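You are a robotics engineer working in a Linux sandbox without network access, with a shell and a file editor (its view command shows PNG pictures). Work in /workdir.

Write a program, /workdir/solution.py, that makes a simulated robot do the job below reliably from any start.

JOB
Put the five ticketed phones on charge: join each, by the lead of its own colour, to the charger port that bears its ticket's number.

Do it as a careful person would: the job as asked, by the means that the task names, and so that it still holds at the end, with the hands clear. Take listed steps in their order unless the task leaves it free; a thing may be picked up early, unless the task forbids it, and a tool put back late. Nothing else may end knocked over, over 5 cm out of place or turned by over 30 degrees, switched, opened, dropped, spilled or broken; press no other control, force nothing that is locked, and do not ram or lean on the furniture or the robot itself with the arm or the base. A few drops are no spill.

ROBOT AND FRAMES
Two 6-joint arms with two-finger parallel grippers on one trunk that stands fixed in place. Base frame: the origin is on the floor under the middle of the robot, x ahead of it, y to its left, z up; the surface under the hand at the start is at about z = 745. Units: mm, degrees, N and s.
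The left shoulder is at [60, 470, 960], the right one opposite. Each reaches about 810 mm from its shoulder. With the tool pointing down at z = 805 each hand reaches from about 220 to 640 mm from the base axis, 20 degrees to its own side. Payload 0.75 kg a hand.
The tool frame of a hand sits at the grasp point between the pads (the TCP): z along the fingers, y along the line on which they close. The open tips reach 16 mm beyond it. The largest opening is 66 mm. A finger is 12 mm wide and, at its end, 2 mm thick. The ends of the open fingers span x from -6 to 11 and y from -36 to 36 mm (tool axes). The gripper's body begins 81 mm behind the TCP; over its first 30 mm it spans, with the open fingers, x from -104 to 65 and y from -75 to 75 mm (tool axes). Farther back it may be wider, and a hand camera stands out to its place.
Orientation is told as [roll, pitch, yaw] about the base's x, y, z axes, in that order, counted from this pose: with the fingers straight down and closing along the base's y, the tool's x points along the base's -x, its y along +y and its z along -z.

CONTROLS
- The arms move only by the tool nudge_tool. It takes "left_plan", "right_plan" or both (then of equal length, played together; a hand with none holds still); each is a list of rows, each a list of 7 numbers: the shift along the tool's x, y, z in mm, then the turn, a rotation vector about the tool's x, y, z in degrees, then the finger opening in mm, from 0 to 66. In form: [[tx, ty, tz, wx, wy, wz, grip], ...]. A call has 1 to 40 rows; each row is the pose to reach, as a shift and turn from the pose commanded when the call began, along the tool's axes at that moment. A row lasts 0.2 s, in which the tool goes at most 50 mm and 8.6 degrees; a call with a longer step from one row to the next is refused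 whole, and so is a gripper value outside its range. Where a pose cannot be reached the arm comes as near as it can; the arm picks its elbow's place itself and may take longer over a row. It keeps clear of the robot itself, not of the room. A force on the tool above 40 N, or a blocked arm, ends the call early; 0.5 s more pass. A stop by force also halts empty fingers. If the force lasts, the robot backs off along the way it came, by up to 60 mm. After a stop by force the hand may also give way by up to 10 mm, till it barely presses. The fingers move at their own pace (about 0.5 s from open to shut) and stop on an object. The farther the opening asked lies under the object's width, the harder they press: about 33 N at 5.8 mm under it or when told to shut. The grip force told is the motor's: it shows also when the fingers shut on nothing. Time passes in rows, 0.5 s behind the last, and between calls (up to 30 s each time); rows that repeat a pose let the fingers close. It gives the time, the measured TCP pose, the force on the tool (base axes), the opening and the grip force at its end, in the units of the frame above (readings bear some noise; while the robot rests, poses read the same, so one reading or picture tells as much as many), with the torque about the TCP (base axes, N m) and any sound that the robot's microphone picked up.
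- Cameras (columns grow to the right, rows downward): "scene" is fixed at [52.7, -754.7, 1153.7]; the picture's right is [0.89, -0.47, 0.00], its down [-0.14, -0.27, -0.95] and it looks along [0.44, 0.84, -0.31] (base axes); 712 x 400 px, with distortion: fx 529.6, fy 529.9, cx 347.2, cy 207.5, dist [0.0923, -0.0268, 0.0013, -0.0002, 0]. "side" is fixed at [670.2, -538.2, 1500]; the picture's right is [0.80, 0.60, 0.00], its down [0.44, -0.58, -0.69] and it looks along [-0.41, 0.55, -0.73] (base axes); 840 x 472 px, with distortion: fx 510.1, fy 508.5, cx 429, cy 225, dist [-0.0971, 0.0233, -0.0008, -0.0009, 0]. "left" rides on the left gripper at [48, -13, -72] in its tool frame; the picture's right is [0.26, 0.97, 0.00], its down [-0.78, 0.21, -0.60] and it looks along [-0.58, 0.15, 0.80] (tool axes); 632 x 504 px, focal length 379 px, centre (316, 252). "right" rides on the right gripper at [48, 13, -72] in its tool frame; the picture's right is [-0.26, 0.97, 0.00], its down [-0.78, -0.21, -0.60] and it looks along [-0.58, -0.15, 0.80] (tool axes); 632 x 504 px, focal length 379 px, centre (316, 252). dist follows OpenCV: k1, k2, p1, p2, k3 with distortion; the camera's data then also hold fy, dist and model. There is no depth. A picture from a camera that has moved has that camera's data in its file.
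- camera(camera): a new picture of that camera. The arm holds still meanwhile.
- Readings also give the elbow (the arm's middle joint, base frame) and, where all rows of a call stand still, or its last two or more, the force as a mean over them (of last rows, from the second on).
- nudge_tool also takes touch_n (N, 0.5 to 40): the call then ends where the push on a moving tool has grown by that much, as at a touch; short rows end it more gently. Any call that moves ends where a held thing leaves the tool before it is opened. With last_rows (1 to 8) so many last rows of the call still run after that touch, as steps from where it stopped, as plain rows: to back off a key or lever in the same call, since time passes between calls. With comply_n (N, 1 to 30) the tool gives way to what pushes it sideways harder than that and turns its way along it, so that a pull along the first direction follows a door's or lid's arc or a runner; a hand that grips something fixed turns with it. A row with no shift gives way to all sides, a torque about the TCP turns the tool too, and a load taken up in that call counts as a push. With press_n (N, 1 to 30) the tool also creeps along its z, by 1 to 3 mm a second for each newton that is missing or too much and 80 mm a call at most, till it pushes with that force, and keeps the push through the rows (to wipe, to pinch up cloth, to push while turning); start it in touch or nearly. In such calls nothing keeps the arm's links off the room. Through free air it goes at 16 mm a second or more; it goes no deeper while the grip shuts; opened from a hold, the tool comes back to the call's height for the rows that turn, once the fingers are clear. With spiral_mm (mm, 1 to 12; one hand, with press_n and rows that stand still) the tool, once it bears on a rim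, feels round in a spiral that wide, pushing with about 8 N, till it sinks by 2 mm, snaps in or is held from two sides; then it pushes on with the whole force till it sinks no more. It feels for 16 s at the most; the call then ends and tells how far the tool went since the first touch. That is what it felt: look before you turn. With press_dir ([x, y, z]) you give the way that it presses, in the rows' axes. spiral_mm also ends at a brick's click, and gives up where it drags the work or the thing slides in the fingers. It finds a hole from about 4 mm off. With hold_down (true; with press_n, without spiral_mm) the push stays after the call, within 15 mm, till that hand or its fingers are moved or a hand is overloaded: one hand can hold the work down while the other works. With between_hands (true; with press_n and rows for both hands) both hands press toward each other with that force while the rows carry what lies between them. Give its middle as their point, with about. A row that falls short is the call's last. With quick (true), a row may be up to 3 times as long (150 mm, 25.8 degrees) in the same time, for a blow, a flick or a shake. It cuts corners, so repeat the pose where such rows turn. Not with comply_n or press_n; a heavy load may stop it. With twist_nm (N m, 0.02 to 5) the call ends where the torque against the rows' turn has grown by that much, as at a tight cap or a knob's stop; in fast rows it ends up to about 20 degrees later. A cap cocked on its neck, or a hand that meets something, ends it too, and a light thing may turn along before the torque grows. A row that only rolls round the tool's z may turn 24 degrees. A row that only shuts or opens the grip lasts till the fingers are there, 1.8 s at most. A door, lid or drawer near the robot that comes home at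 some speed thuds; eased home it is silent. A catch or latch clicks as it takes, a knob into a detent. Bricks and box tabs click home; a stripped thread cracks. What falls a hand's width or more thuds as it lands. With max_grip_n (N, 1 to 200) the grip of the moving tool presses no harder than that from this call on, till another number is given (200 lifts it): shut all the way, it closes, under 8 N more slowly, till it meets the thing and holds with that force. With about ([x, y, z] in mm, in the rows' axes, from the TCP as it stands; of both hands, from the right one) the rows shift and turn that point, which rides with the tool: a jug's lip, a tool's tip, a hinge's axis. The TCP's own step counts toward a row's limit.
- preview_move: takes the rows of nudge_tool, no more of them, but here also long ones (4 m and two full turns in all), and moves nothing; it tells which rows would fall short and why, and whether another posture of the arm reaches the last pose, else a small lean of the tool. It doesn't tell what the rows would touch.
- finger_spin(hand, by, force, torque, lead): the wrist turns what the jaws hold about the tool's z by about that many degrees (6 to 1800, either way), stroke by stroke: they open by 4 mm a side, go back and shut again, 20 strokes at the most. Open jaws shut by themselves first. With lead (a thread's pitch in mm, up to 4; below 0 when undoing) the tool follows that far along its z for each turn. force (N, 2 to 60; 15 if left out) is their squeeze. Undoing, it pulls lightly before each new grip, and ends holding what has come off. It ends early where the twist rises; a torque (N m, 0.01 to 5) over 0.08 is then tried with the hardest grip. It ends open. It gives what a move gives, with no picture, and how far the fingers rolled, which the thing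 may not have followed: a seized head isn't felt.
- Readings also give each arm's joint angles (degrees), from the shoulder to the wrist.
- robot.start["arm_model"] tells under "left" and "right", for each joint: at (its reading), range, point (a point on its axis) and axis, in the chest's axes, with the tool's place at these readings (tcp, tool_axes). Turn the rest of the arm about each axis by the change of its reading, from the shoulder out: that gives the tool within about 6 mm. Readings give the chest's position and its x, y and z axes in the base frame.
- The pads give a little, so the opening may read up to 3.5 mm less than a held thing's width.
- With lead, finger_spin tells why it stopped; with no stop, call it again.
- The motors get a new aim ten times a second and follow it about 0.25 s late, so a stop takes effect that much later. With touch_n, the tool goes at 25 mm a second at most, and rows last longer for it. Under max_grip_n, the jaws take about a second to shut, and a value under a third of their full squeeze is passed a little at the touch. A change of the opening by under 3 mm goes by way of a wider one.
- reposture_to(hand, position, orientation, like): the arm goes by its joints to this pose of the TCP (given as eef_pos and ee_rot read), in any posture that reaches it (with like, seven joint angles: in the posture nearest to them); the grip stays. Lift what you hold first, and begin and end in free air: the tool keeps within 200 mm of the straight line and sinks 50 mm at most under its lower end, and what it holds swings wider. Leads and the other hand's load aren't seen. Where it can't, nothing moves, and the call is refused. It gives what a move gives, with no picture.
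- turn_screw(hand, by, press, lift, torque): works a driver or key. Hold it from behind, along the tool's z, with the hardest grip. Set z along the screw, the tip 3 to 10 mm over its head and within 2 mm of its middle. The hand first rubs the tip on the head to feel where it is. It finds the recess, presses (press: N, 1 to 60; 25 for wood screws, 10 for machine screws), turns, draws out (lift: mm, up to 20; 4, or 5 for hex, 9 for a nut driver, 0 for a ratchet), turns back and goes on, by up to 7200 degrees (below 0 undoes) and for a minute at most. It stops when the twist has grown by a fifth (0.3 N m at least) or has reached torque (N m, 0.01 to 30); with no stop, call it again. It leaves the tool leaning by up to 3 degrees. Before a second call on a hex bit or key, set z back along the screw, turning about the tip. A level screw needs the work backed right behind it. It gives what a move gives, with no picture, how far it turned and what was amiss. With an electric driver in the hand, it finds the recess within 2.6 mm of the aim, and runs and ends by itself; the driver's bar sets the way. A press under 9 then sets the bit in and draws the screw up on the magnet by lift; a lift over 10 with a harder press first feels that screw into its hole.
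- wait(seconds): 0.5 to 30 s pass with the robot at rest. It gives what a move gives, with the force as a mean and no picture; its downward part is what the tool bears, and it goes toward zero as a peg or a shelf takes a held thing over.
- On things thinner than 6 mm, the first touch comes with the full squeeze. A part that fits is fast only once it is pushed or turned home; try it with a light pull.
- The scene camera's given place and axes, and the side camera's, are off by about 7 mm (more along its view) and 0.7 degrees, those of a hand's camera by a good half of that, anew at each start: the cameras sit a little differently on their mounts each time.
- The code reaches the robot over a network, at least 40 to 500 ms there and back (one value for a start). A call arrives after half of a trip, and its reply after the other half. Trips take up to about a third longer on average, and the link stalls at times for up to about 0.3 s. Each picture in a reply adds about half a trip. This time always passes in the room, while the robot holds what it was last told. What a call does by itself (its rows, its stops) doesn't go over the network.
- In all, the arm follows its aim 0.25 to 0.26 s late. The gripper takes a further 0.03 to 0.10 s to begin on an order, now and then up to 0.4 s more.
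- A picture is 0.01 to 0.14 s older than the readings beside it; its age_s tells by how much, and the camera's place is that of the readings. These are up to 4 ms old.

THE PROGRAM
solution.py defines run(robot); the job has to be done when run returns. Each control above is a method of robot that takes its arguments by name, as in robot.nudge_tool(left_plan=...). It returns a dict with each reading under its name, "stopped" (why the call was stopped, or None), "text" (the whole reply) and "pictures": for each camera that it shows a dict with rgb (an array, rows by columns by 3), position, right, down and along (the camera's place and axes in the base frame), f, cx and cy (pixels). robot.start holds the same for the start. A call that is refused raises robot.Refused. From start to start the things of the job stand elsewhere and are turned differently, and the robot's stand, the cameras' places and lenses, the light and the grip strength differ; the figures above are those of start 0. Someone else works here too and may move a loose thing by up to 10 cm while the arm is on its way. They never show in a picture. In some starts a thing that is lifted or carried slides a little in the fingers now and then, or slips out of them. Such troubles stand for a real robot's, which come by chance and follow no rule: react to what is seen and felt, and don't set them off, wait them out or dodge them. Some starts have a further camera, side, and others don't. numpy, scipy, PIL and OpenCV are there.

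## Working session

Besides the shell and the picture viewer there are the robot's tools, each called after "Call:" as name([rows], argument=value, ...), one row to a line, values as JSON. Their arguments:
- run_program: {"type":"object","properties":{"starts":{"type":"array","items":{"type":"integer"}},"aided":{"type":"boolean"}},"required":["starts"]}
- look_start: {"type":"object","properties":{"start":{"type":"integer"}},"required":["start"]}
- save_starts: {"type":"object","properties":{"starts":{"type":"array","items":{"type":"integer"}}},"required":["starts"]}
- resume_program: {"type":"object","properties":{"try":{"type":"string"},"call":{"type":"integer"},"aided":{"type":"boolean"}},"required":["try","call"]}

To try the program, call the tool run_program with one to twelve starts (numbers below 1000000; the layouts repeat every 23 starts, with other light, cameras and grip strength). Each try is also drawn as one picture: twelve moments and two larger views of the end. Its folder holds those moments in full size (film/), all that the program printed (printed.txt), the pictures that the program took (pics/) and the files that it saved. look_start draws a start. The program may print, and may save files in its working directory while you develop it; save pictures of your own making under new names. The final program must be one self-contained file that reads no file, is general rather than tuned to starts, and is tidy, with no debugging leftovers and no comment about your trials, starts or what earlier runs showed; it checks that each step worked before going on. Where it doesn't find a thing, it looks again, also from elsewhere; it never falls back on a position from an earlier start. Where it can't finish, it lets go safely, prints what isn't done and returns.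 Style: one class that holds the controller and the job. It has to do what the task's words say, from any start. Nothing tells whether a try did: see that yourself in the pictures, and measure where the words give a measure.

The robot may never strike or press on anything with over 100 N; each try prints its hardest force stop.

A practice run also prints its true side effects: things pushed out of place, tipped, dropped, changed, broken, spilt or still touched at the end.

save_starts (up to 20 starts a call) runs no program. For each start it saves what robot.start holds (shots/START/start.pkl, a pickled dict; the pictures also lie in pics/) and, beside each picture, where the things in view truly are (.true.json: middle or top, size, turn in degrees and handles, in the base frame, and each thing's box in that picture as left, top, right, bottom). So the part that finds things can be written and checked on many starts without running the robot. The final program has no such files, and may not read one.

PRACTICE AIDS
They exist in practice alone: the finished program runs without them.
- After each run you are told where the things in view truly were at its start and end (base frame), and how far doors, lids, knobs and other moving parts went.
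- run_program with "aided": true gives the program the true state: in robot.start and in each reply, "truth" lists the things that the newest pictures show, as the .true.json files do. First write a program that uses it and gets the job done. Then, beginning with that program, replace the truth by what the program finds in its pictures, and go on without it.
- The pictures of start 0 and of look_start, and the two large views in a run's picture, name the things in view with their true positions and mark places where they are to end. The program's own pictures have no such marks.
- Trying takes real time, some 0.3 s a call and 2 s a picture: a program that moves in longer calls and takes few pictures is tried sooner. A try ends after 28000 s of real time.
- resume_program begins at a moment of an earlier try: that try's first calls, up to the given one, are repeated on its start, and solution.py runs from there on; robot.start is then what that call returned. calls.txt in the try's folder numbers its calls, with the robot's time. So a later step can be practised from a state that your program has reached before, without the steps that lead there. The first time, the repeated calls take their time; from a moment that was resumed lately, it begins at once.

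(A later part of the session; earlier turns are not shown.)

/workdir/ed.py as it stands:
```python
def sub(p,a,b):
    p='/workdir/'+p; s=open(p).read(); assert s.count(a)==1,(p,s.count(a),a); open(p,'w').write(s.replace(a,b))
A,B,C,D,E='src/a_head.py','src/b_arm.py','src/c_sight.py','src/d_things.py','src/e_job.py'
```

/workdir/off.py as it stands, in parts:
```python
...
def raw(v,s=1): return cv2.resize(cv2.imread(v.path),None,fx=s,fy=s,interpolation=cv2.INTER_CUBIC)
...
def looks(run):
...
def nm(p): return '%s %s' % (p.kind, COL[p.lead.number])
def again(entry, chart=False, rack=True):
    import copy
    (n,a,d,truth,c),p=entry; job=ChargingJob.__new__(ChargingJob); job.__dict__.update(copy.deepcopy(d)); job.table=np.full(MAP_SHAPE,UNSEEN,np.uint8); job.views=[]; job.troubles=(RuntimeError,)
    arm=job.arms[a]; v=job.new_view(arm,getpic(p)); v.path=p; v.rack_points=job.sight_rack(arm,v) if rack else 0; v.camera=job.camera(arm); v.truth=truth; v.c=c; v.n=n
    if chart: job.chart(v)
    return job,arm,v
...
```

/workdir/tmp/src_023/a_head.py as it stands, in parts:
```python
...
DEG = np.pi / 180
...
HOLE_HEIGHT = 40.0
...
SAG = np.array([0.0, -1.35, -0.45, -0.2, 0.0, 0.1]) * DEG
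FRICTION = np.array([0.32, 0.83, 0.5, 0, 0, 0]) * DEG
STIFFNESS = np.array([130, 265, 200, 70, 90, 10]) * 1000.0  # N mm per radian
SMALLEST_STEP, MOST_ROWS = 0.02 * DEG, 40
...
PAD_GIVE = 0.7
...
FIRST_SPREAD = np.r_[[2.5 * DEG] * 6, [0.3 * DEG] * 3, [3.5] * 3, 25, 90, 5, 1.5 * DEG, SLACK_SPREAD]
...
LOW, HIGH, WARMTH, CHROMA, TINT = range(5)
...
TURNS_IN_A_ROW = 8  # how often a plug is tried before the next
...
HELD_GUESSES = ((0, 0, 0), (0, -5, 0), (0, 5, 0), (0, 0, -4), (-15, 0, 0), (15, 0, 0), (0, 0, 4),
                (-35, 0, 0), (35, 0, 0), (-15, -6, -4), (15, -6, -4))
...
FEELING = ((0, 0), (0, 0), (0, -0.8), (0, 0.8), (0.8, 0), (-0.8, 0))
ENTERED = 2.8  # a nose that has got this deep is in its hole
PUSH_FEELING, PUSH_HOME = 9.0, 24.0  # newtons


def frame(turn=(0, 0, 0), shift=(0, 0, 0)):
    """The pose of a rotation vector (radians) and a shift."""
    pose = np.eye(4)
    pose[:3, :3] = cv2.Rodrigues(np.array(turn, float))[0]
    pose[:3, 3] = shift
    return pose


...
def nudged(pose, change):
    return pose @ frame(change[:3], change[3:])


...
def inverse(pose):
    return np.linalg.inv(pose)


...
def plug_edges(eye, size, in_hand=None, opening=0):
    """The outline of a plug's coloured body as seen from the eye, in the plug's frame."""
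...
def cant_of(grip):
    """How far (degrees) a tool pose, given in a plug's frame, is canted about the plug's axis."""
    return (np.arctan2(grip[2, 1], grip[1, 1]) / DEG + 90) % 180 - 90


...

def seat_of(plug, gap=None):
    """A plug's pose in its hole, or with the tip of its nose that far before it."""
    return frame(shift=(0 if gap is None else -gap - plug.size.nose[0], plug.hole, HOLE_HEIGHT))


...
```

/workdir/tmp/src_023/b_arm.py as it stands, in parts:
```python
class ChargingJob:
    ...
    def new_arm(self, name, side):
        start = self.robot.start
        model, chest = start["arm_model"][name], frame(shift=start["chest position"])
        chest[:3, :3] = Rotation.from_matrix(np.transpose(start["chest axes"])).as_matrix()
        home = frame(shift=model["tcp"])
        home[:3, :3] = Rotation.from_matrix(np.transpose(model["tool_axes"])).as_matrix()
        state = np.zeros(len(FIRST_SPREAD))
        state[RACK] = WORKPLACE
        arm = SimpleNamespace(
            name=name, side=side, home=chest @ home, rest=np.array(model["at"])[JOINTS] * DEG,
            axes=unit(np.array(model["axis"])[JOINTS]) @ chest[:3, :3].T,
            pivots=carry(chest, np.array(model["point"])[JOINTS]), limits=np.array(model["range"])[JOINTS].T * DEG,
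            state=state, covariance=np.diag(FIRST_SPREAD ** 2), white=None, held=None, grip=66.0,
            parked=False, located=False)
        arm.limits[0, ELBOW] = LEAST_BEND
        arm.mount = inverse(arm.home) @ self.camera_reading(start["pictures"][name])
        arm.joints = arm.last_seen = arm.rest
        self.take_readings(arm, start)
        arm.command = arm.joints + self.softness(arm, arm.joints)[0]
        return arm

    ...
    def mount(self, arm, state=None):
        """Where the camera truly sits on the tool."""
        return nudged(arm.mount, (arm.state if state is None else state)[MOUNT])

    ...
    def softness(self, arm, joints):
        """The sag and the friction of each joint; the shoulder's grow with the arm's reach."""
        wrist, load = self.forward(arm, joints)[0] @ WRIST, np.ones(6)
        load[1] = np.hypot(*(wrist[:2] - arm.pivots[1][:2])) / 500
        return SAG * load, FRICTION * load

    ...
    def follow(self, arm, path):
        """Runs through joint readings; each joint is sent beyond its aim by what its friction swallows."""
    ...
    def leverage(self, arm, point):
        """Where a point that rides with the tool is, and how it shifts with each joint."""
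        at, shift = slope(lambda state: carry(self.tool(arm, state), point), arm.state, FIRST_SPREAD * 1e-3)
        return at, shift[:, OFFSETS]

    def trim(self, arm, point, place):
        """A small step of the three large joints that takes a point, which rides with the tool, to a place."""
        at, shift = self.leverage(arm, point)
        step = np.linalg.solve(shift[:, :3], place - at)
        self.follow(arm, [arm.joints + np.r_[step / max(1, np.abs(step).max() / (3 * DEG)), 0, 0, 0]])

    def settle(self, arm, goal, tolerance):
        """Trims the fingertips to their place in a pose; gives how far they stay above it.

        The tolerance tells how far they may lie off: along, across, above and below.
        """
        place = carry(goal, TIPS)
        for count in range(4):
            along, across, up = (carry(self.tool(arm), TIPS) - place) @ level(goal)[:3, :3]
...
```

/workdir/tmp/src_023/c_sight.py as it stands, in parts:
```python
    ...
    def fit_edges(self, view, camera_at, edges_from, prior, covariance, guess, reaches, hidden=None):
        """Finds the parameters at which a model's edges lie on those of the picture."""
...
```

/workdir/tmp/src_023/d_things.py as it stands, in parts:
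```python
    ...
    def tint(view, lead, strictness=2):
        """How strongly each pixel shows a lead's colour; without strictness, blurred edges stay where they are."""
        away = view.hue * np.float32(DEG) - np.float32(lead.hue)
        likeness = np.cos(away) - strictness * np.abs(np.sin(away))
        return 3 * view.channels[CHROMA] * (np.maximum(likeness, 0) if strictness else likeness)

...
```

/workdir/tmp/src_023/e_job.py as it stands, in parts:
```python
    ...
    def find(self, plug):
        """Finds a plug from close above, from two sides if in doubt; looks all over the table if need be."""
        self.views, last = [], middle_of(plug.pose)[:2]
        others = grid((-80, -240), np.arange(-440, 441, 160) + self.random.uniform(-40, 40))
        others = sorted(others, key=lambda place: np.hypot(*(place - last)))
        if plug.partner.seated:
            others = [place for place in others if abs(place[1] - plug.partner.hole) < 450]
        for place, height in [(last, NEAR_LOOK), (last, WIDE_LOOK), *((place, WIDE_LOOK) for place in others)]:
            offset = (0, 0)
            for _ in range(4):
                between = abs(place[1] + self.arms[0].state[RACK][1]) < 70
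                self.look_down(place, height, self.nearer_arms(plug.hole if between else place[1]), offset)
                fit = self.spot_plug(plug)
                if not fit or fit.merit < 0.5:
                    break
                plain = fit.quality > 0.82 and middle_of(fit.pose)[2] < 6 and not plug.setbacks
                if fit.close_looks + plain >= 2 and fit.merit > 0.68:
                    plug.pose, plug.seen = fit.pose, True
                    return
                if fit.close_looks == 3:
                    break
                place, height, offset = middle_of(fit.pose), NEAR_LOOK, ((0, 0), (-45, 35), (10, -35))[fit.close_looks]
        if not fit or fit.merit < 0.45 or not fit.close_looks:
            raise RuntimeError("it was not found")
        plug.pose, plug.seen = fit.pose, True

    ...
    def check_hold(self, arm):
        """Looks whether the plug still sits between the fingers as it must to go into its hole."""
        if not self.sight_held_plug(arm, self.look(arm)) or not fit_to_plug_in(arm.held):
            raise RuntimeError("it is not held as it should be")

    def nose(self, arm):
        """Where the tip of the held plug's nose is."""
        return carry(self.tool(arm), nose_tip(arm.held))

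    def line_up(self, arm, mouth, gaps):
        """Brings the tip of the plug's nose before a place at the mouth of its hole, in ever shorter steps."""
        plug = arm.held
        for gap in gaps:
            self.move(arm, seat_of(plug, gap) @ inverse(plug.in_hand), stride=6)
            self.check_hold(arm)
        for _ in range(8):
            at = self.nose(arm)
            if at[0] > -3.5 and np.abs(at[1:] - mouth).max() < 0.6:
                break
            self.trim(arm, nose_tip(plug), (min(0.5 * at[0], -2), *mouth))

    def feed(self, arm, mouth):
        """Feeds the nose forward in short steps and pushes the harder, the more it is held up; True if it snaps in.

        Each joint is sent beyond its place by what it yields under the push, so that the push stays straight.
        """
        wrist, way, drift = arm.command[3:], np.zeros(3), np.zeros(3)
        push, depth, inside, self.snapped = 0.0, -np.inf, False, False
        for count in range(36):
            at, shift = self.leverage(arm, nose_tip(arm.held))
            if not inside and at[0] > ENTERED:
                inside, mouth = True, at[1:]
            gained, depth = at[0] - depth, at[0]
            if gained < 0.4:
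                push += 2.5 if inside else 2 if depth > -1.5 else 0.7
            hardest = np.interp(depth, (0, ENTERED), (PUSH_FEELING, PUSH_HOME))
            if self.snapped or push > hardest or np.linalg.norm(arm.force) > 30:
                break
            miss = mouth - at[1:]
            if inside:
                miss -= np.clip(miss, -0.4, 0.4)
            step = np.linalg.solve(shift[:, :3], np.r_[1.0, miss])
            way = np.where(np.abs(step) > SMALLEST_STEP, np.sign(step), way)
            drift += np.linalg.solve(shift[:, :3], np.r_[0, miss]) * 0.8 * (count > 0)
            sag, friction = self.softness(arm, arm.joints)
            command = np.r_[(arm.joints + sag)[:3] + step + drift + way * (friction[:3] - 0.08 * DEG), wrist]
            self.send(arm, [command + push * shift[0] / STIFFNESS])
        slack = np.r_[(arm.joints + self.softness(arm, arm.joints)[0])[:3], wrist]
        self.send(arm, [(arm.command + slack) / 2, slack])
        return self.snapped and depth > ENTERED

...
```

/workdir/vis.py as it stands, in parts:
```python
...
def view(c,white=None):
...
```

```bash
cd /workdir && sed -n 110,200p runs/023_start33/notes.txt | cut -c1-200
```

```text
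 held True [-22.8  -0.3  19.8] [  0.6 -38.2   0.4] [ -19.5 -219.1   40.2] [-1.5  0.7 -0.4] TRUE [ -36.8 -219.    40. ] yaw 180.0 tilt 90 z[36. 44.]
  #68 r t149 [ -35.3 -221.4   58.4] [ -1.4 -37.6   0.5] want [ -57   61 -104] miss [ -8  21 -14  14  42 -26] F [-2.3 -2.1  1. ] w 11.6 j5 43 
     trim to [  -6.6 -220.    40. ] off [ 0.3 -2.2 -1.7]
  #69 r t150 [ -32.6 -218.1   60.7] [ -0.8 -37.7   0.2] want [-12  30 -81] miss [  3  -3 -21  48   5 -54] F [-1.7 -1.6  0.5] w 11.6 j5 43 
     trim to [  -3.2 -220.    40. ] off [-0.5  1.3  0.7]
  #70 r t151 [ -31.2 -218.4   59.9] [ -0.9 -37.8   0.1] want [-20  15 -15] miss [ 12  12 -17 -13  13   8] F [-1.5 -2.   1. ] w 11.6 j5 43 
     trim to [  -2. -220.   40.] off [-0.2  0.9 -0.1]
  #71 r t152 [ -32.  -220.    59.5] [ -1.  -37.7  -0. ] want [-7 -7 11] miss [  4 -11  30  -4  -1  20] F [0.4 2.6 0.4] w 11.6 j5 43 
     trim to [  -2. -220.   40.] off [-1.  -0.8 -0.5]
  #72 r t153 [ -29.8 -217.3   61.2] [ -0.4 -37.9  -0.8] want [ -3  12 -29] miss [  2  24 -76  37  36   3] F [-2.1 -2.   0.3] w 11.6 j5 44 
     trim to [  -2. -220.   40.] off [1.2 1.8 1.3]
  #73 r t154 [ -31.5 -220.    58.9] [ -1.1 -37.6  -0.2] want [ -1 -12  42] miss [ -3   0  19   4   0 -30] F [2.1 3.  0.1] w 11.7 j5 44 
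     trim to [  -2. -220.   40.] off [-0.6 -1.  -1.2]
  #74 r t155 [ -29.9 -218.5   62.8] [ -0.5 -38.   -0.3] want [  2  -1 -19] miss [ -7 -33  18 -24 -37   4] F [ 1.9  2.6 -0.2] w 11.7 j5 43 
     trim to [  -2. -220.   40.] off [1.1 0.8 2.9]
  #75 r t156 [ -33.4 -221.2   58. ] [ -1.2 -37.7   0.3] want [ 4 20 13] miss [ 11 -23  92 -53 -28  52] F [0.2 0.7 1. ] w 11.7 j5 43 
     trim to [  -2. -220.   40.] off [-2.4 -2.  -2. ]
      #76 tip [-1.6  0.8  2.7] F [-1.1 -1.1 -0.4] e [ 0.3 -0.1  0.2  0.1 -0.2 -0.1] w 11.7
      #77 tip [0.5 2.6 3.4] F [-1.3 -1.5  0.1] e [-0.3  1.4 -0.7  0.6  0.6 -0.4] w 11.7
      #78 tip [0.7 1.  0.6] F [-1.9 -0.8  1.5] e [-0.5  1.2 -0.2  0.5  0.4 -0.6] w 11.7
      #79 tip [ 1.  -0.1 -0.1] F [-4.1 -1.9  0.6] e [-0.7  1.2 -0.4 -0.1  0.5 -0.1] w 11.7
      #80 tip [ 1.2 -0.1 -0.1] F [-6.4 -1.1  0.7] e [-1.2  1.1 -0.5 -0.4  0.3 -0. ] w 11.7
      #81 tip [1.1 0.  0.5] F [-8.8 -1.7  0.4] e [-1.6  1.1 -0.7 -0.6  0.1 -0. ] w 11.7
      #82 tip [1.8 0.8 0.9] F [-9.5 -2.3  1.9] e [-1.9  1.  -0.5 -1.  -0.1  0. ] w 11.7
      #83 tip [1.8 2.3 0.9] F [-12.8  -5.    3.4] e [-2.1  1.1 -0.5 -1.1 -0.2  0.1] w 11.7
      #84 tip [1.7 2.5 0.2] F [-8.8  0.4  1.8] e [-2.6  0.9  0.4 -1.1 -0.1 -0.2] w 11.7
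      #85 tip [1.9 2.5 0.3] F [-6.7  2.4  0.3] e [-3.  -0.9  0.6 -1.3  0.   0.3] w 11.7
      #86 tip [ 16.7 -11.6   6.3] F [-0.7  1.8 -0.2] e [-1.7 -0.6  0.8 -1.   0.1  0.4] w 12.1
      #87 tip [ 30.4 -25.    9.1] F [-8.  -1.5  0.8] e [-1.6  0.6 -0.  -0.6  0.   0.3] w 11.7
      #88 tip [ 42.7 -12.9  14.3] F [-9.2 -4.   4.6] e [-1.2  1.5 -0.4 -0.2  0.1  0.2] w 11.1
      #89 tip [ 57.2 -13.7   7.8] F [-3.  -1.6  3.8] e [-1.   1.3 -0.1 -0.   0.4 -0.1] w 10.9
      #90 tip [ 75.2 -17.    8.6] F [-3.8 -1.2  3.2] e [-0.6  1.2  0.6 -0.3 -0.1  0. ] w 10.9
      #91 tip [ 93.1 -13.    9.1] F [-4.5 -2.8  3.8] e [-0.6  1.5  0.2 -0.2 -0.   0.4] w 10.8
      #92 tip [110.1  -8.7  10. ] F [-4.8 -1.6  6.6] e [-0.9  1.5  0.7  0.   0.1  0.2] w 10.8
      #93 tip [127.3  -9.7  10.7] F [-5.6 -0.8  8.5] e [-1.4  1.5  1.3 -0.3  0.   0.3] w 10.8
      #94 tip [144.8 -11.8  11.5] F [-6.3 -1.6  9.6] e [-1.4  1.8  1.3 -0.3 -0.1  0.3] w 10.8
      #95 tip [163.1 -12.   12.4] F [-6.8 -2.1 10.8] e [-1.5  1.8  1.8  0.5 -0.2  0.2] w 10.8
      #96 tip [168.8 -11.4  12.8] F [-7.  -2.1 12.2] e [-2.   5.5 -3.8  0.6  0.7 -0.3] w 10.8
      #97 tip [171.7 -10.6  13.1] F [-4.4  1.5 12.6] e [-2.3  7.  -6.1  1.9  2.  -1.6] w 10.8
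      #98 tip [171.9 -10.5  13.2] F [-3.9  2.5 13.3] e [-2.5  7.8 -6.3  2.2  2.2 -1.7] w 10.8
      #99 tip [172.2 -10.4  13.3] F [-5.2  2.  13.6] e [-2.9  8.6 -7.4  2.8  2.9 -2.6] w 10.8
      #100 tip [172.5 -10.7  13. ] F [-3.8  4.2 14.2] e [-3.4  9.1 -7.7  3.2  3.3 -3.4] w 10.4
      #101 tip [172.5 -10.7  13. ] F [-4.3  5.1 14.1] e [-3.9  9.5 -7.6  3.   3.2 -3.2] w 10.4
      #102 tip [173.  -10.6  13. ] F [-6.4  1.5 16.4] e [-4.3 10.2 -8.6  3.3  3.7 -3.6] w 10.4
      #103 tip [173.  -10.6  13.2] F [-5.9  4.3 17.9] e [-4.4 10.9 -9.1  3.8  4.1 -4.3] w 10.4
      #104 tip [148.1 -14.6  12.8] F [4.3 3.  0.2] e [-1.1  4.4 -5.9  1.   1.4 -1.7] w 10.5
 FEED right small green [0. 0.] from [-4.4 -2.  -2. ] to [148.1 -14.6  12.8] no False calls 29
  #105 look r 0 [-0. -0. -0.] [0. 0. 0.]
 held False [-22.8  -0.3  19.8] [  0.6 -38.2   0.4] [ 141.6 -233.4   52. ] [ 12.2  -8.7 -12.9] TRUE [  89.3 -227.8   56. ] yaw 179.0 tilt 88 z[51. 61.]
SETBACK small green RuntimeError('it is not held as it should be')
   recover left
   recover right
 grip 18.5 -> 18.5 0.0 F [ 2.9  2.8 -1.6]
  #107 r t192 [  73.9 -226.5  142.7] [ 19.2 -45.9 -22.4] want [  200 -1112  1189] miss [  91 -393  342    8  -63  -28] F [ 3.1  3.9 -1.4] w 18.5 j5 42 
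  #108 r t198 [-205.4 -522.6  218.2] [ 0.3 -0.7  0. ] want [-2349 -6048  6257] miss [-27 -60   2   5 -20 -31] F [1.7 0.3 0.2] w 18.5 j5 69 
CK 108 t198 PHONES
TRIED small green False t198
CK 108 t198 ADVANCE small green
  #109 r t202 [ -57.8 -226.8  128.4] [ 0.2 -0.3  0.9] want [ 2268  6323 -7670] miss [ 42 -61  51 -13 -26 -46] F [-3.1 -3.3  0.3] w 65.8 j5 83 
  #110 look r 78 [-0.  -0.1 -0. ] [-0.   0.6 -0.2]
   fit small green None cpu 0.0
  #111 r t205 [ -84.1 -229.6  228.6] [ 0.4 -0.5  0.5] want [ 165 -660 -716] miss [  -2  -97  204   -6 -176  -51] F [ 1.2  1.5 -1.2] w 65.8 j5 95 
  #112 look r 130 [0. 0. 0.] [0.4 0.1 0.1]
   fit small green None cpu 0.1
  #113 r t207 [-132.  -263.6  230.7] [ 0.1 -0.1  0.6] want [  121 -1551  2663] miss [  2  14 -36   4   5 -58] F [ 3.   2.4 -0.4] w 65.8 j5 85 
  #114 look r 88 [-0. -0. -0.] [ 0.2  0.1 -0.2]
   fit small green None cpu 0.1
  #115 r t212 [-205.6 -521.6  217.6] [ 0.1 -0.  -0.1] want [-2568 -3901  5510] miss [-20  -9 -43  12  45 -13] F [1.8 1.  0.2] w 65.8 j5 70 
  #116 l t216 [-127.7 -103.9  233.7] [-0.1 -0.3  0.2] want [ 3136  5051 -7347] miss [ -41   56 -169  -17   91  -20] F [-2.7  2.  -1.4] w 66.0 j5 92 
  #117 look l 118 [-0.1 -0.1 -0. ] [-0.7  0.   0.1]
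   fit small green None cpu 0.7
  #118 l t223 [-199.1  218.2  217. ] [0.6 0.2 0.2] want [-3103 -5012  7438] miss [ 13 -36  31 -51  41  52] F [ 2.7 -0.8  0.1] w 66.0 j5 68 
  #119 r t225 [-133.8 -422.6  230.1] [0.1 0.  0.3] want [  963  1917 -2486] miss [31  0 -1  8 -3 -2] F [-1.7 -1.4 -1.8] w 65.8 j5 75 
  #120 look r 0 [ 0.  0. -0.] [ 0. -0.  0.]
   fit small green None cpu 0.7
  #121 r t229 [-292.8 -265.2  232. ] [-0.1  0.   0.2] want [3322  196 -262] miss [  0 -15 -19  -1  40 -17] F [-0.8 -2.1 -0.9] w 65.8 j5 76 
  #122 look r 130 [ 0.1  0.  -0. ] [-0.2 -0.1  0.2]
   fit small green None cpu 0.9
  #123 r t233 [-291.8 -104.9  229.2] [-0.2  0.3 -0.1] want [  730  3405 -5453] miss [-17  46 -68  22  56   0] F [-1.  -3.8 -1.7] w 65.8 j5 97 
  #124 look r 199 [ 0.   0.1 -0. ] [-0.2  0.2  0.1]
   fit small green None cpu 0.7
  #125 r t238 [-293.2 -427.2  231.7] [-0.2  0.3 -0.2] want [-2226 -5923  8380] miss [-34 -27  -9   8  76 -14] F [1.8 1.5 0.3] w 65.8 j5 73 
  #126 look r 39 [ 0. -0.  0.] [ 0.  -0.1  0. ]
   fit small green None cpu 0.8
  #127 r t243 [-208.3 -521.8  215.3] [-0.2  0.4  0.1] want [-2725   416   -54] miss [ 3 -7  3  0 52 -3] F [-1.3 -0.4  0.4] w 65.8 j5 70 
  #128 l t246 [-131.5   56.3  231.3] [ 0.4 -0.1 -0.4] want [ 1787  2478 -3258] miss [ -2  15 -46 -41  53 -34] F [-2.3  1.8 -0.9] w 66.0 j5 76 
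  #129 look l 116 [-0.  0. -0.] [-0.  0. -0.]
   fit small green [-116.7  -13.3    5.2] [  0.   -3.5 -45. ] q 0.44 m 0.44 looks 0 cpu 1.7
  #130 l t250 [-292.7   61.7  229.6] [ 0.6  0.2 -0.4] want [ 1903 -1981  2520] miss [-51 -55  68 -19  51 -89] F [ 1.5 -2.2 -0.8] w 66.0 j5 71 
  #131 look l 186 [ 0.  0. -0.] [-0.2  0.  -0.1]
   fit small green [-136.3   -7.1    5.2] [  0.   -3.5 -79. ] q 0.42 m 0.42 looks 0 cpu 3.3
```

```bash
cd /workdir && grep -h "FEED" runs/02[0-3]_start*/notes.txt | awk '{print $0}' | python3 -c "
import sys,re,numpy as np
rows=[]
for l in sys.stdin:
    m=re.findall(r'\[([^\]]*)\]',l)
    a=[np.array(x.split(),float) for x in m]
    rows.append((l.split()[2],'SNAP' in l,a[0],a[1],a[2],int(l.split()[-1]),l))
print(len(rows))
for kind in ('large','small'):
    R=[r for r in rows if r[0]==kind]
    S=[r for r in R if r[1]]
    print(kind,len(R),len(S))
    st=np.array([np.abs(r[3][1:]-r[2]).max() for r in R]); print(' start miss pct',np.percentile(st,[50,90,95,99,100]))
    en=np.array([np.abs(r[4][1:]) for r in S]); print(' end miss at snap',np.percentile(en,[50,90,99,100],axis=0).T)
    print(' depth at snap',np.percentile([r[4][0] for r in S],[0,1,50,99,100]))
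    for r in R:
        if not r[1] or np.abs(r[3][1:]-r[2]).max()>1: print('   ',r[6].strip())
"

```

```text
395
large 190 181
 start miss pct [0.5   1.12  1.755 3.921 5.2  ]
 end miss at snap [[0.3  0.6  0.82 0.9 ]
 [0.4  0.9  1.76 3.3 ]]
 depth at snap [ 6.3   6.66  8.3   9.92 10.8 ]
    FEED right large purple [0. 0.] from [-0.8  1.2  3.4] to [ 8.2  0.5 -0.6] SNAP True calls 15
    FEED left large purple [0. 0.] from [-1.   0.9  1.1] to [8.9 0.5 0.5] SNAP True calls 11
    FEED left large green [0. 0.] from [-0.7 -1.9  2.3] to [8.  0.4 0.5] SNAP True calls 19
    FEED left large blue [0. 0.] from [-3.   0.3 -2.4] to [ 9.2 -0.1  0.5] SNAP True calls 16
    FEED left large red [0. 0.] from [-0.6 -2.3  5.2] to [ 7.6 -0.2 -0.4] SNAP True calls 15
    FEED left large yellow [0. 0.] from [-2.2  1.4 -1. ] to [7.  0.6 0.2] SNAP True calls 20
    FEED left large blue [0. 0.] from [-2.4  1.1 -2.2] to [ 8.6 -0.6 -0.1] SNAP True calls 13
    FEED left large blue [0. 0.] from [-2.7  1.4 -0.2] to [ 7.6 -0.3  0.4] SNAP True calls 15
    FEED left large yellow [0. 0.] from [-1.8  1.3 -1. ] to [7.  0.2 0.3] SNAP True calls 17
    FEED left large yellow [0. 0.] from [-2.6  1.5 -1.5] to [ 8.   0.4 -0.1] SNAP True calls 17
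    FEED right large blue [0. 0.] from [-0.6  0.9  3.8] to [10.   0.2 -1.2] SNAP True calls 13
    FEED left large red [0. 0.] from [-2.5  0.3 -0.3] to [10.   0.4 -0.4] no False calls 22
    FEED right large blue [0. 0.] from [-2.7  0.2 -1.5] to [10.8 -0.3  0. ] SNAP True calls 18
    FEED right large blue [0. 0.] from [-2.4  0.1  0.1] to [6.4 0.1 0.5] no False calls 19
    FEED left large red [0. 0.] from [-0.8 -1.5  1.7] to [ 8.8 -0.2 -0. ] SNAP True calls 19
    FEED left large green [0. 0.] from [-3.2  0.6 -1.5] to [ 8.9 -0.3  0.1] SNAP True calls 14
    FEED left large blue [0. 0.] from [ 0.1 -3.4  4.9] to [8.6 0.2 0.6] SNAP True calls 15
    FEED left large yellow [0. 0.] from [-2.8  1.9 -2.4] to [ 7.5 -0.3  0.2] SNAP True calls 18
    FEED left large red [0. 0.] from [-1.  -1.8  0.6] to [8.1 0.1 0.4] SNAP True calls 16
    FEED left large blue [0. 0.] from [-1.6 -1.3  1. ] to [ 9.9 -0.2 -0. ] SNAP True calls 13
    FEED right large red [0. 0.] from [-2.7  0.1 -0.1] to [4.9 0.2 0.3] no False calls 18
    FEED right large purple [0. 0.] from [-0.8  0.4  2. ] to [8.4 0.9 0.7] SNAP True calls 15
    FEED left large green [0. 0.] from [-1.8 -0.6  0.6] to [ 1.5 -2.  -0. ] no False calls 15
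    FEED left large green [0. 0.] from [-2.2  0.1 -0.5] to [ 0.4 -1.9 -1.1] no False calls 12
    FEED left large green [ 0.  -0.8] from [-2.2  0.1 -0.8] to [-0.1  0.2 -1.1] no False calls 10
    FEED left large green [0.  0.8] from [-3.2 -0.5  0.6] to [-0.  -1.9  0.8] no False calls 9
    FEED left large green [0.8 0. ] from [-2.2 -0.2  0.4] to [-1.9 -0.4 -0.4] no False calls 7
    FEED left large green [-0.8  0. ] from [-2.8 -0.7  0.4] to [-2.3 -3.7  0.8] no False calls 15
    FEED left large green [0. 0.] from [ 0.3 -1.4  0.2] to [ 8.8 -0.6 -0.2] SNAP True calls 12
    FEED left large green [0. 0.] from [-1.4 -0.7  1.1] to [ 9.  -0.3  0.5] SNAP True calls 14
small 205 197
 start miss pct [0.4   0.7   1.36  3.448 6.2  ]
 end miss at snap [[0.5   1.    1.3   1.4  ]
 [0.7   2.    3.004 3.2  ]]
 depth at snap [3.8   4.092 6.    8.604 8.8  ]
    FEED right small blue [0. 0.] from [-2.6 -1.3 -1.4] to [7.1 1.  1.2] SNAP True calls 18
    FEED left small yellow [0. 0.] from [-3.   1.2 -1.1] to [6.  0.6 1.1] SNAP True calls 13
    FEED left small blue [0. 0.] from [-1.4 -1.4  0.8] to [ 8.6 -0.9 -0.8] SNAP True calls 16
    FEED right small purple [0. 0.] from [-4.7 -1.8 -3.5] to [0.6 0.5 1.4] no False calls 11
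    FEED left small yellow [0. 0.] from [-3.  -0.6  0.5] to [ 6.2 -0.5 -0.5] no False calls 20
    FEED left small yellow [0. 0.] from [-3.1 -1.2 -1. ] to [ 6.8 -0.6  0.9] SNAP True calls 15
    FEED right small green [0. 0.] from [-1.6  0.2  0.5] to [ 1.   1.  -2.1] no False calls 17
    FEED right small green [0. 0.] from [-2.7  0.   1.8] to [ 7.9 -0.3  0.4] SNAP True calls 16
    FEED right small blue [0. 0.] from [-3.2 -0.1 -0.1] to [7.7 0.8 0. ] no False calls 19
    FEED right small green [0. 0.] from [-1.2 -1.1  1. ] to [6.  0.7 1.9] SNAP True calls 16
    FEED right small green [0. 0.] from [-3.4  4.   0.3] to [6.4 0.7 0.9] SNAP True calls 15
    FEED right small blue [0. 0.] from [-2.4  0.4 -0.7] to [ 1.6 -0.6  0.8] no False calls 15
    FEED left small red [0. 0.] from [-0.7 -1.7  1.5] to [ 6.6 -0.5  0.7] SNAP True calls 12
    FEED right small green [0. 0.] from [-1.7  2.2  0.8] to [ 5.8  0.9 -0.4] SNAP True calls 13
    FEED right small purple [0. 0.] from [-2.9  1.9  0.7] to [7.3 0.4 0.2] SNAP True calls 11
    FEED right small green [0. 0.] from [-4.4 -2.  -2. ] to [148.1 -14.6  12.8] no False calls 29
    FEED left small blue [0. 0.] from [-7.1  5.5 -6.2] to [ 8.5 -1.1 -3.1] SNAP True calls 18
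    FEED right small blue [0. 0.] from [-2.3 -0.6 -0.4] to [-1.6 -4.4 -0.4] no False calls 18
    FEED right small green [0. 0.] from [-3.3 -0.1 -1.4] to [7.5 0.1 0.4] SNAP True calls 18
    FEED left small red [0. 0.] from [-3.4 -0.4  0.1] to [ 6.  -0.5 -0. ] no False calls 21
    FEED right small blue [0. 0.] from [-1.5  0.2  1.1] to [6.2 0.6 0.1] SNAP True calls 13
```

```bash
cd /workdir && cat > f1.py <<'EOF'
import re,glob,numpy as np
np.set_printoptions(suppress=True,linewidth=190,precision=2)
for f in sorted(glob.glob('runs/023_start*/notes.txt')):
    L=open(f).read().split('\n'); last={'l':np.zeros(3),'r':np.zeros(3)}; R={(a,j,k):[] for a in 'lr' for j in range(3) for k in (0,1)}
    for i,l in enumerate(L):
        m=re.match(r'\s+#\d+ ([lr]) t\d+ .*want \[([^\]]*)\] miss \[([^\]]*)\]',l)
        if not m: continue
        a=m.group(1); w=np.array(m.group(2).split(),float); ms=np.array(m.group(3).split(),float)[:3]
        if 'trim to' in L[i+1]:
            for j in range(3):
                if abs(w[j])>2 and last[a][j]!=0: R[a,j,int(np.sign(w[j])!=last[a][j])].append(ms[j]*np.sign(w[j]))
        went=w+ms
        last[a]=np.where((np.abs(went)>10)&(np.sign(went)==np.sign(w))&(np.abs(w)<400),np.sign(w),np.where((np.abs(w)<=2)&(np.abs(went)<10),last[a],0))
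    print(f[5:16],' | '.join(a+' '+' '.join('j%d rev %+3.0f±%2.0f same %+3.0f±%2.0f'%(j,np.mean(R[a,j,1]),np.std(R[a,j,1]),np.mean(R[a,j,0]),np.std(R[a,j,0])) for j in range(3)) for a in 'lr'))
EOF
python f1.py 2>/dev/null
cat > f2.py <<'EOF'
import re,glob,numpy as np
np.set_printoptions(suppress=True,linewidth=190,precision=2)
D=[];G=[];LAT=[]
for f in sorted(glob.glob('runs/02[0-3]_start*/notes.txt')):
    tips=[]
    for l in open(f):
        m=re.match(r'\s+#\d+ tip \[([^\]]*)\]',l)
        if m: tips.append(np.array(m.group(1).split(),float))
        elif l.startswith(' FEED'):
            T=np.array(tips); tips=[]
            if 'SNAP' not in l: continue
            mouth=np.array(re.findall(r'\[([^\]]*)\]',l)[0].split(),float); inside=False; d=np.zeros(2); mx=0
            for t in T[:-2]:
                if not inside and t[0]>2.8: inside,mouth=True,t[1:]
                miss=mouth-t[1:]
                if inside: miss=miss-np.clip(miss,-.4,.4)
                d+=.8*miss; mx=max(mx,np.abs(d).max())
            D.append(mx); G.append((np.diff(T[:-1,0]).max(),T[:,0].max()-(9 if 'large' in l else 6.3))); LAT.append(np.abs(T[T[:,0]>-1][:,1:]).max())
print(len(D),np.percentile(D,[50,90,99,100]),np.percentile(G,[50,90,99,100],axis=0).T,np.percentile(LAT,[50,90,97,99,100]))
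EOF
python f2.py
```

```text
023_start23 l j0 rev  -3± 7 same  -0± 8 j1 rev  -3±18 same  -2±19 j2 rev +16±29 same  -6±24 | r j0 rev +11±12 same  +2± 9 j1 rev  +2±16 same  +1±13 j2 rev +16±23 same  +8±23
023_start24 l j0 rev  +6±13 same  +0±10 j1 rev  -7±12 same  -0±13 j2 rev +20±38 same  +3±22 | r j0 rev  -2± 9 same  +1± 7 j1 rev -10± 2 same  -2±12 j2 rev  -4± 4 same  -3±22
023_start26 l j0 rev -14±19 same  +2±10 j1 rev  -3±17 same  -4±16 j2 rev +24±23 same  -0±15 | r j0 rev +17±18 same  +5±19 j1 rev  +7±20 same  -1±18 j2 rev +40±41 same  -1±39
023_start27 l j0 rev  -5± 7 same  +0±12 j1 rev  -1±11 same  -2±14 j2 rev  +8±18 same  +3±25 | r j0 rev  -5±11 same  +1±10 j1 rev  -8±18 same  -1±17 j2 rev +11±51 same  -9±28
023_start33 l j0 rev  -3±12 same  +1± 9 j1 rev -14±22 same  -6±24 j2 rev  +3±33 same  -1±31 | r j0 rev  +2± 7 same  +2± 6 j1 rev  -2±16 same  +2±20 j2 rev +32±32 same  +9±30
023_start38 l j0 rev  -1± 8 same  +2±10 j1 rev  -4±13 same  -5±13 j2 rev +19±31 same  -7±28 | r j0 rev -12± 7 same  -2±11 j1 rev  +1± 0 same  +3±12 j2 rev +nan±nan same  +7±12
023_start39 l j0 rev -11± 7 same  +1±13 j1 rev  -8±17 same  -8±20 j2 rev  -2±20 same  +2±31 | r j0 rev  +7± 8 same  -2±10 j1 rev  +1±13 same  +0±13 j2 rev +43±47 same  +4±22
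023_start41 l j0 rev  +9±10 same  -1± 9 j1 rev  -0±18 same  +1±12 j2 rev +25±35 same  +2±26 | r j0 rev  +4± 7 same  +3± 8 j1 rev +35±16 same  +0±21 j2 rev +35±41 same  +7±48
023_start43 l j0 rev  -3± 7 same  +4±11 j1 rev -15±16 same  -6±11 j2 rev +11±16 same  -2±18 | r j0 rev  -6± 9 same  +2±10 j1 rev +10±15 same  -5±10 j2 rev +13±21 same  +5±21
023_start44 l j0 rev  -3± 5 same  -1±11 j1 rev  +5±14 same  -3±14 j2 rev +17±35 same  +2±23 | r j0 rev  -4± 9 same  +3±10 j1 rev +nan±nan same  +0±20 j2 rev +13±40 same -11±29
023_start45 l j0 rev  -3± 1 same  +0±10 j1 rev  -4± 6 same  -3±11 j2 rev  +4±28 same  -0±19 | r j0 rev  +8±10 same  +6±12 j1 rev  -4± 7 same  +4±11 j2 rev +40±23 same  +4±23
023_start53 l j0 rev  +4± 7 same  +5±14 j1 rev +22±25 same  +2±18 j2 rev  +5±18 same  +8±30 | r j0 rev  +5±11 same  -1±10 j1 rev  +0±17 same  -2±16 j2 rev +16±24 same +11±27
378 [ 2.96  6.02  8.18 11.36] [[ 2.3   3.2   3.85  4.2 ]
 [-0.4   0.83  2.17  2.5 ]] [1.2  2.4  3.4  4.62 6.9 ]
```

```bash
cd /workdir && cat > p1.py <<'EOF'
from ed import *
sub(A, '''ENTERED = 2.8  # a nose that has got this deep is in its hole
''', '''ENTERED = 2.8  # a nose that has got this deep is in its hole
ASTRAY = 5.5  # and one that is this far beside its hole, or beyond its end, is not
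''')
sub(A, '''def seat_of(plug, gap=None):''', '''def astray(plug, tip):
    """Whether the tip of a plug's nose has slid off its hole."""
    return tip[0] > 0 and max(tip[0] - plug.size.nose[0], *np.abs(tip[1:] - (plug.hole, HOLE_HEIGHT))) > ASTRAY


def seat_of(plug, gap=None):''')
sub(A, 'FRICTION = np.array([0.32, 0.83, 0.5, 0, 0, 0]) * DEG', 'FRICTION = np.array([0.32, 0.83, 0.44, 0, 0, 0]) * DEG')
sub(B, '''state=state, covariance=np.diag(FIRST_SPREAD ** 2), white=None, held=None, grip=66.0,
            parked=False, located=False)''', '''state=state, covariance=np.diag(FIRST_SPREAD ** 2), friction=FRICTION, white=None, held=None, grip=66.0,
            parked=False, located=False)''')
sub(B, 'return SAG * load, FRICTION * load', 'return SAG * load, arm.friction * load')
sub(B, '''        """A small step of the three large joints that takes a point, which rides with the tool, to a place."""
        at, shift = self.leverage(arm, point)
        step = np.linalg.solve(shift[:, :3], place - at)
        self.follow(arm, [arm.joints + np.r_[step / max(1, np.abs(step).max() / (3 * DEG)), 0, 0, 0]])
''', '''        """A small step of the three large joints that takes a point, which rides with the tool, to a place.

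        A joint that turns back and overshoots has less friction than was thought.
        """
        at, shift = self.leverage(arm, point)
        step = np.r_[np.linalg.solve(shift[:, :3], place - at), 0, 0, 0]
        aim = arm.joints + step / max(1, np.abs(step).max() / (3 * DEG))
        play = arm.command - arm.joints - self.softness(arm, arm.joints)[0]
        self.follow(arm, [aim])
        overshoot = (arm.joints - aim) * np.sign(step) * (step * play < 0) * (np.abs(step) > SMALLEST_STEP)
        arm.friction = np.clip(arm.friction - 0.12 * overshoot, 0.6 * FRICTION, 1.15 * FRICTION)
''')
sub(E, '''            if self.snapped or push > hardest or np.linalg.norm(arm.force) > 30:
''', '''            if self.snapped or push > hardest or np.linalg.norm(arm.force) > 30 or astray(arm.held, at):
''')
sub(E, '''        wrist, way, drift = arm.command[3:], np.zeros(3), np.zeros(3)
''', '''        wrist, way, lag = arm.command[3:], np.zeros(3), np.zeros(2)
''')
sub(E, '''            drift += np.linalg.solve(shift[:, :3], np.r_[0, miss]) * 0.8 * (count > 0)
''', '''            lag = np.clip(lag + 0.8 * miss * (count > 0), -7, 7)
            step += np.linalg.solve(shift[:, :3], np.r_[0, lag])
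''')
sub(E, '''[:3] + step + drift + way''', '''[:3] + step + way''')
sub(E, '''                self.check_hold(arm)
                plug.seated = self.nose(arm)[0] > plug.size.nose[0] - 1 and (attempt > 0 or plug.kind == "small")
''', '''                self.check_hold(arm)
                tip = self.nose(arm)
                if tip[0] > ENTERED and astray(plug, tip):
                    raise RuntimeError("it slid past its hole")
                plug.seated = tip[0] > plug.size.nose[0] - 1 and (attempt > 0 or plug.kind == "small")
''')
sub(E, '''        if not fit or fit.merit < 0.45 or not fit.close_looks:
''', '''        if not fit or fit.merit < 0.45 or not fit.close_looks:
            plug.turns += TURNS_IN_A_ROW // 2
''')
EOF
python p1.py; cat c1.py c2.py c3.py; python c3.py | tail -20
```

```text
from off import *
L=looks('023_start41'); ims=[]
for n in (464,568,581,583):
    j,a,v=again(L[n],chart=True); lead=j.leads[3]
    print(n,'white',a.white,'lead',[(round(l.hue/DEG),round(l.strength,2)) for l in j.leads])
    im=raw(v); rgb=im[...,::-1].astype(float)
    m=(v.hue>35)&(v.hue<75)&(v.channels[CHROMA]>.3)
    print('  px',m.sum(),'rgb',np.percentile(rgb[m],[10,50,90],axis=0).ravel(),'hue',np.percentile(v.hue[m],[10,50,90]),'chroma',np.percentile(v.channels[CHROMA][m],[10,50,90]),'high',np.percentile(v.channels[HIGH][m],[10,50,90]),'own',(v.labels[m]==3).mean())
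    ims.append(np.vstack([im,MP[v.labels]]))
cv2.imwrite('tmp/m.png',cv2.resize(np.hstack(ims),None,fx=.7,fy=.7,interpolation=cv2.INTER_AREA))
import pickle,glob,numpy as np
from types import SimpleNamespace
seen=set()
for f in sorted(glob.glob('runs/0[12]*/ck*.pkl')):
    r=f.split('/')[1]; st=r.split('start')[1]
    if st in seen: continue
    try: n,d=pickle.load(open(f,'rb'))
    except Exception as e: continue
    if not d['leads'] or not hasattr(d['leads'][0],'strength'): continue
    seen.add(st); print(r,[a.white.round().astype(int).tolist() for a in d['arms']],[(round(l.hue*57.3),round(float(l.strength),2)) for l in d['leads']])
import glob,re,numpy as np
for f in sorted(glob.glob('runs/02[0-3]*/notes.txt')):
    last=None; n=0
    for l in open(f):
        m=re.match(r'\s+#(\d+) look',l)
        if m: n=int(m.group(1))
        if l.startswith(' grip '): last=None
        m=re.match(r' held True \[(.*?)\] \[(.*?)\]',l)
        if m:
            r=float(m.group(2).split()[0]); c=(r+90)%180-90
            if (last is not None and abs((c-last+90)%180-90)>15) or (last is None and 25<abs(c)<75): print(f.split('/')[1],n,last,round(c),l.strip()[:170])
            last=c
020_start15 310 None 42 held True [ 3.1 -6.5  7.1] [42.3 -5.4 -4.4] 0.79 [-124.8 -126.9   51.6] [-42.3   8.2 -94.2] TRUE [-124.8 -127.7   53. ] yaw -89.0 tilt 83 z[44. 61.]
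020_start16 455 -0.09999999999999432 -59 held True [ 3.3 13.2  8.3] [-58.8  -1.8   2.9] 0.77 [-147.1  -57.7  146.8] [-40.2  -3.7   7.1] TRUE [-148.3  -52.8  144. ] yaw 29.0 tilt 94 z[136. 152.]
020_start18 272 None 54 held True [  3.8 -12.2   9.2] [54.3  3.3  7.5] 0.84 [ -81.9 -276.4   47.7] [-55.9   3.8 -69. ] TRUE [ -81.9 -278.2   49. ] yaw -69.0 tilt 90 z[45. 53.]
020_start3 725 None 46 held True [ 4.1 -9.7  9.6] [46.3  7.7  7.3] 0.59 [-177.4 -175.1   47.8] [-44.5   1.9 137.1] TRUE [-166.8 -187.8   48. ] yaw -43.0 tilt 85 z[42. 54.]
022_start19 52 -3.0 -75 held True [ 5.4 12.1  3.4] [-75.1   2.3 -11.7] 0.88 [-148.5  -57.9  144.3] [-27.6   0.2  19.6] TRUE [-166.2  -62.   144. ] yaw 200.0 tilt 90 z[137. 151.]
023_start33 400 None 29 held True [ 6.5 -4.8  8.4] [29.   3.8  2.7] [-102.   -58.1   53.2] [-28.5   5.3 124.3] TRUE [-105.   -56.2   53. ] yaw 126.0 tilt 86 z[44. 62.]
023_start41 583 2.700000000000003 64 held True [  7.9 -12.2   6.1] [64.4  5.4  9.8] [-154.5  -99.4  146.5] [ 38.8  -0.9 -20.7] TRUE [-170.8  -92.8  146. ] yaw 158.0 tilt 90 z[137. 156.]
023_start41 663 0.09999999999999432 -64 held True [7.5 9.4 4.3] [-63.6   5.2 -10.5] [-159.7 -102.4  145.4] [162.8   0.4 -20. ] TRUE [-176.5  -94.7  146. ] yaw 165.0 tilt 89 z[139. 153.]
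```

```bash
cd /workdir && cat > c4.py <<'EOF'
from off import *
import itertools
for run,n in (('020_start15',310),('020_start16',455),('020_start18',272),('020_start3',725),('022_start19',52),('023_start33',400),('023_start41',583),('023_start41',663)):
    L=looks(run); j,arm,view=again(L[n]); 
    plug, middle, opening = arm.held, frame(shift=(-12, 0, 0)), arm.width + PAD_GIVE
    last = cant_of(inverse(plug.in_hand))
    square = plug.in_hand @ middle @ frame((last * DEG, 0, 0))
    spread = np.diag([5 * DEG, 12 * DEG, 2 * DEG, 5, 0.4, 4]) ** 2
    def placed(change):
        return nudged(square, np.r_[0, change[1:]]) @ frame((-change[0], 0, 0)) @ inverse(middle)
    def fitted(cant, guess, reaches):
        return j.fit_edges(view, lambda change: inverse(placed(change)) @ j.mount(arm), lambda eye: plug_edges(eye, plug.size, placed(guess), opening), np.r_[cant * DEG, np.zeros(5)], spread, guess, reaches)
    view.channels[TINT]=j.tint(view,plug.lead); out=[]
    cants = [cant for cant in (last, *sorted(range(-75, 91, 15), key=abs)) if abs(np.abs([np.cos(cant * DEG), np.sin(cant * DEG)]) @ plug.size.body[1:] - opening) < 1.5]
    for cant in cants:
        F=[fitted(cant, np.array([cant * DEG, pitch * DEG, 0, along, 0, up]), (12, 8, 5, 3)) for pitch,along,up in HELD_GUESSES]
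        b=max(F,key=lambda f:f.share*f.agreeing); out.append('%d: %.2f*%d=%.0f'%(cant,b.share,b.agreeing,b.share*b.agreeing))
    print(run,n,nm(plug),'open %.1f'%opening,out)
    cv2.imwrite('tmp/c4_%s_%d.png'%(run,n),raw(view)[150:,100:540])
ims=[cv2.imread(f) for f in sorted(glob.glob('tmp/c4_*.png'))]
cv2.imwrite('tmp/m.png',np.vstack([np.hstack(ims[:4]),np.hstack(ims[4:])]))
EOF
python c4.py
```

```text
020_start15 310 small purple open 14.0 ['-15: 0.77*23=18', '15: 0.57*20=11', '-30: 0.50*17=8', '30: 0.66*21=14', '-45: 0.68*23=16', '45: 0.79*27=21', '-60: 0.71*22=16', '60: 0.73*24=17']
020_start16 455 small purple open 12.1 ['0: 0.58*21=12', '0: 0.61*19=12', '-60: 0.77*20=15', '60: 0.41*15=6']
020_start18 272 small yellow open 12.2 ['0: 0.71*24=17', '0: 0.72*23=17', '-60: 0.56*19=11', '60: 0.84*26=22']
020_start3 725 large green open 16.9 ['0: 0.53*23=12', '0: 0.55*23=13', '-15: 0.53*21=11', '15: 0.51*20=10', '-45: 0.52*25=13', '45: 0.59*26=15', '-60: 0.21*10=2', '60: 0.49*19=9']
022_start19 52 small green open 11.7 ['-2: 0.62*20=12', '0: 0.67*22=15', '-60: 0.62*24=15', '60: 0.62*24=15', '-75: 0.88*21=18', '75: 0.23*9=2']
023_start33 400 large green open 18.7 ['-15: 0.61*25=15', '15: 0.65*31=20', '-30: 0.57*21=12', '30: 0.79*38=30', '-45: 0.56*27=15', '45: 0.65*24=16']
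023_start41 583 large yellow open 16.6 ['2: 0.55*23=13', '0: 0.55*23=13', '-45: 0.64*27=17', '45: 0.61*27=17', '-60: 0.52*25=13', '60: 0.62*30=19']
023_start41 663 small yellow open 12.2 ['0: 0.62*20=12', '0: 0.65*22=14', '-60: 0.75*27=20', '60: 0.58*18=10']
```

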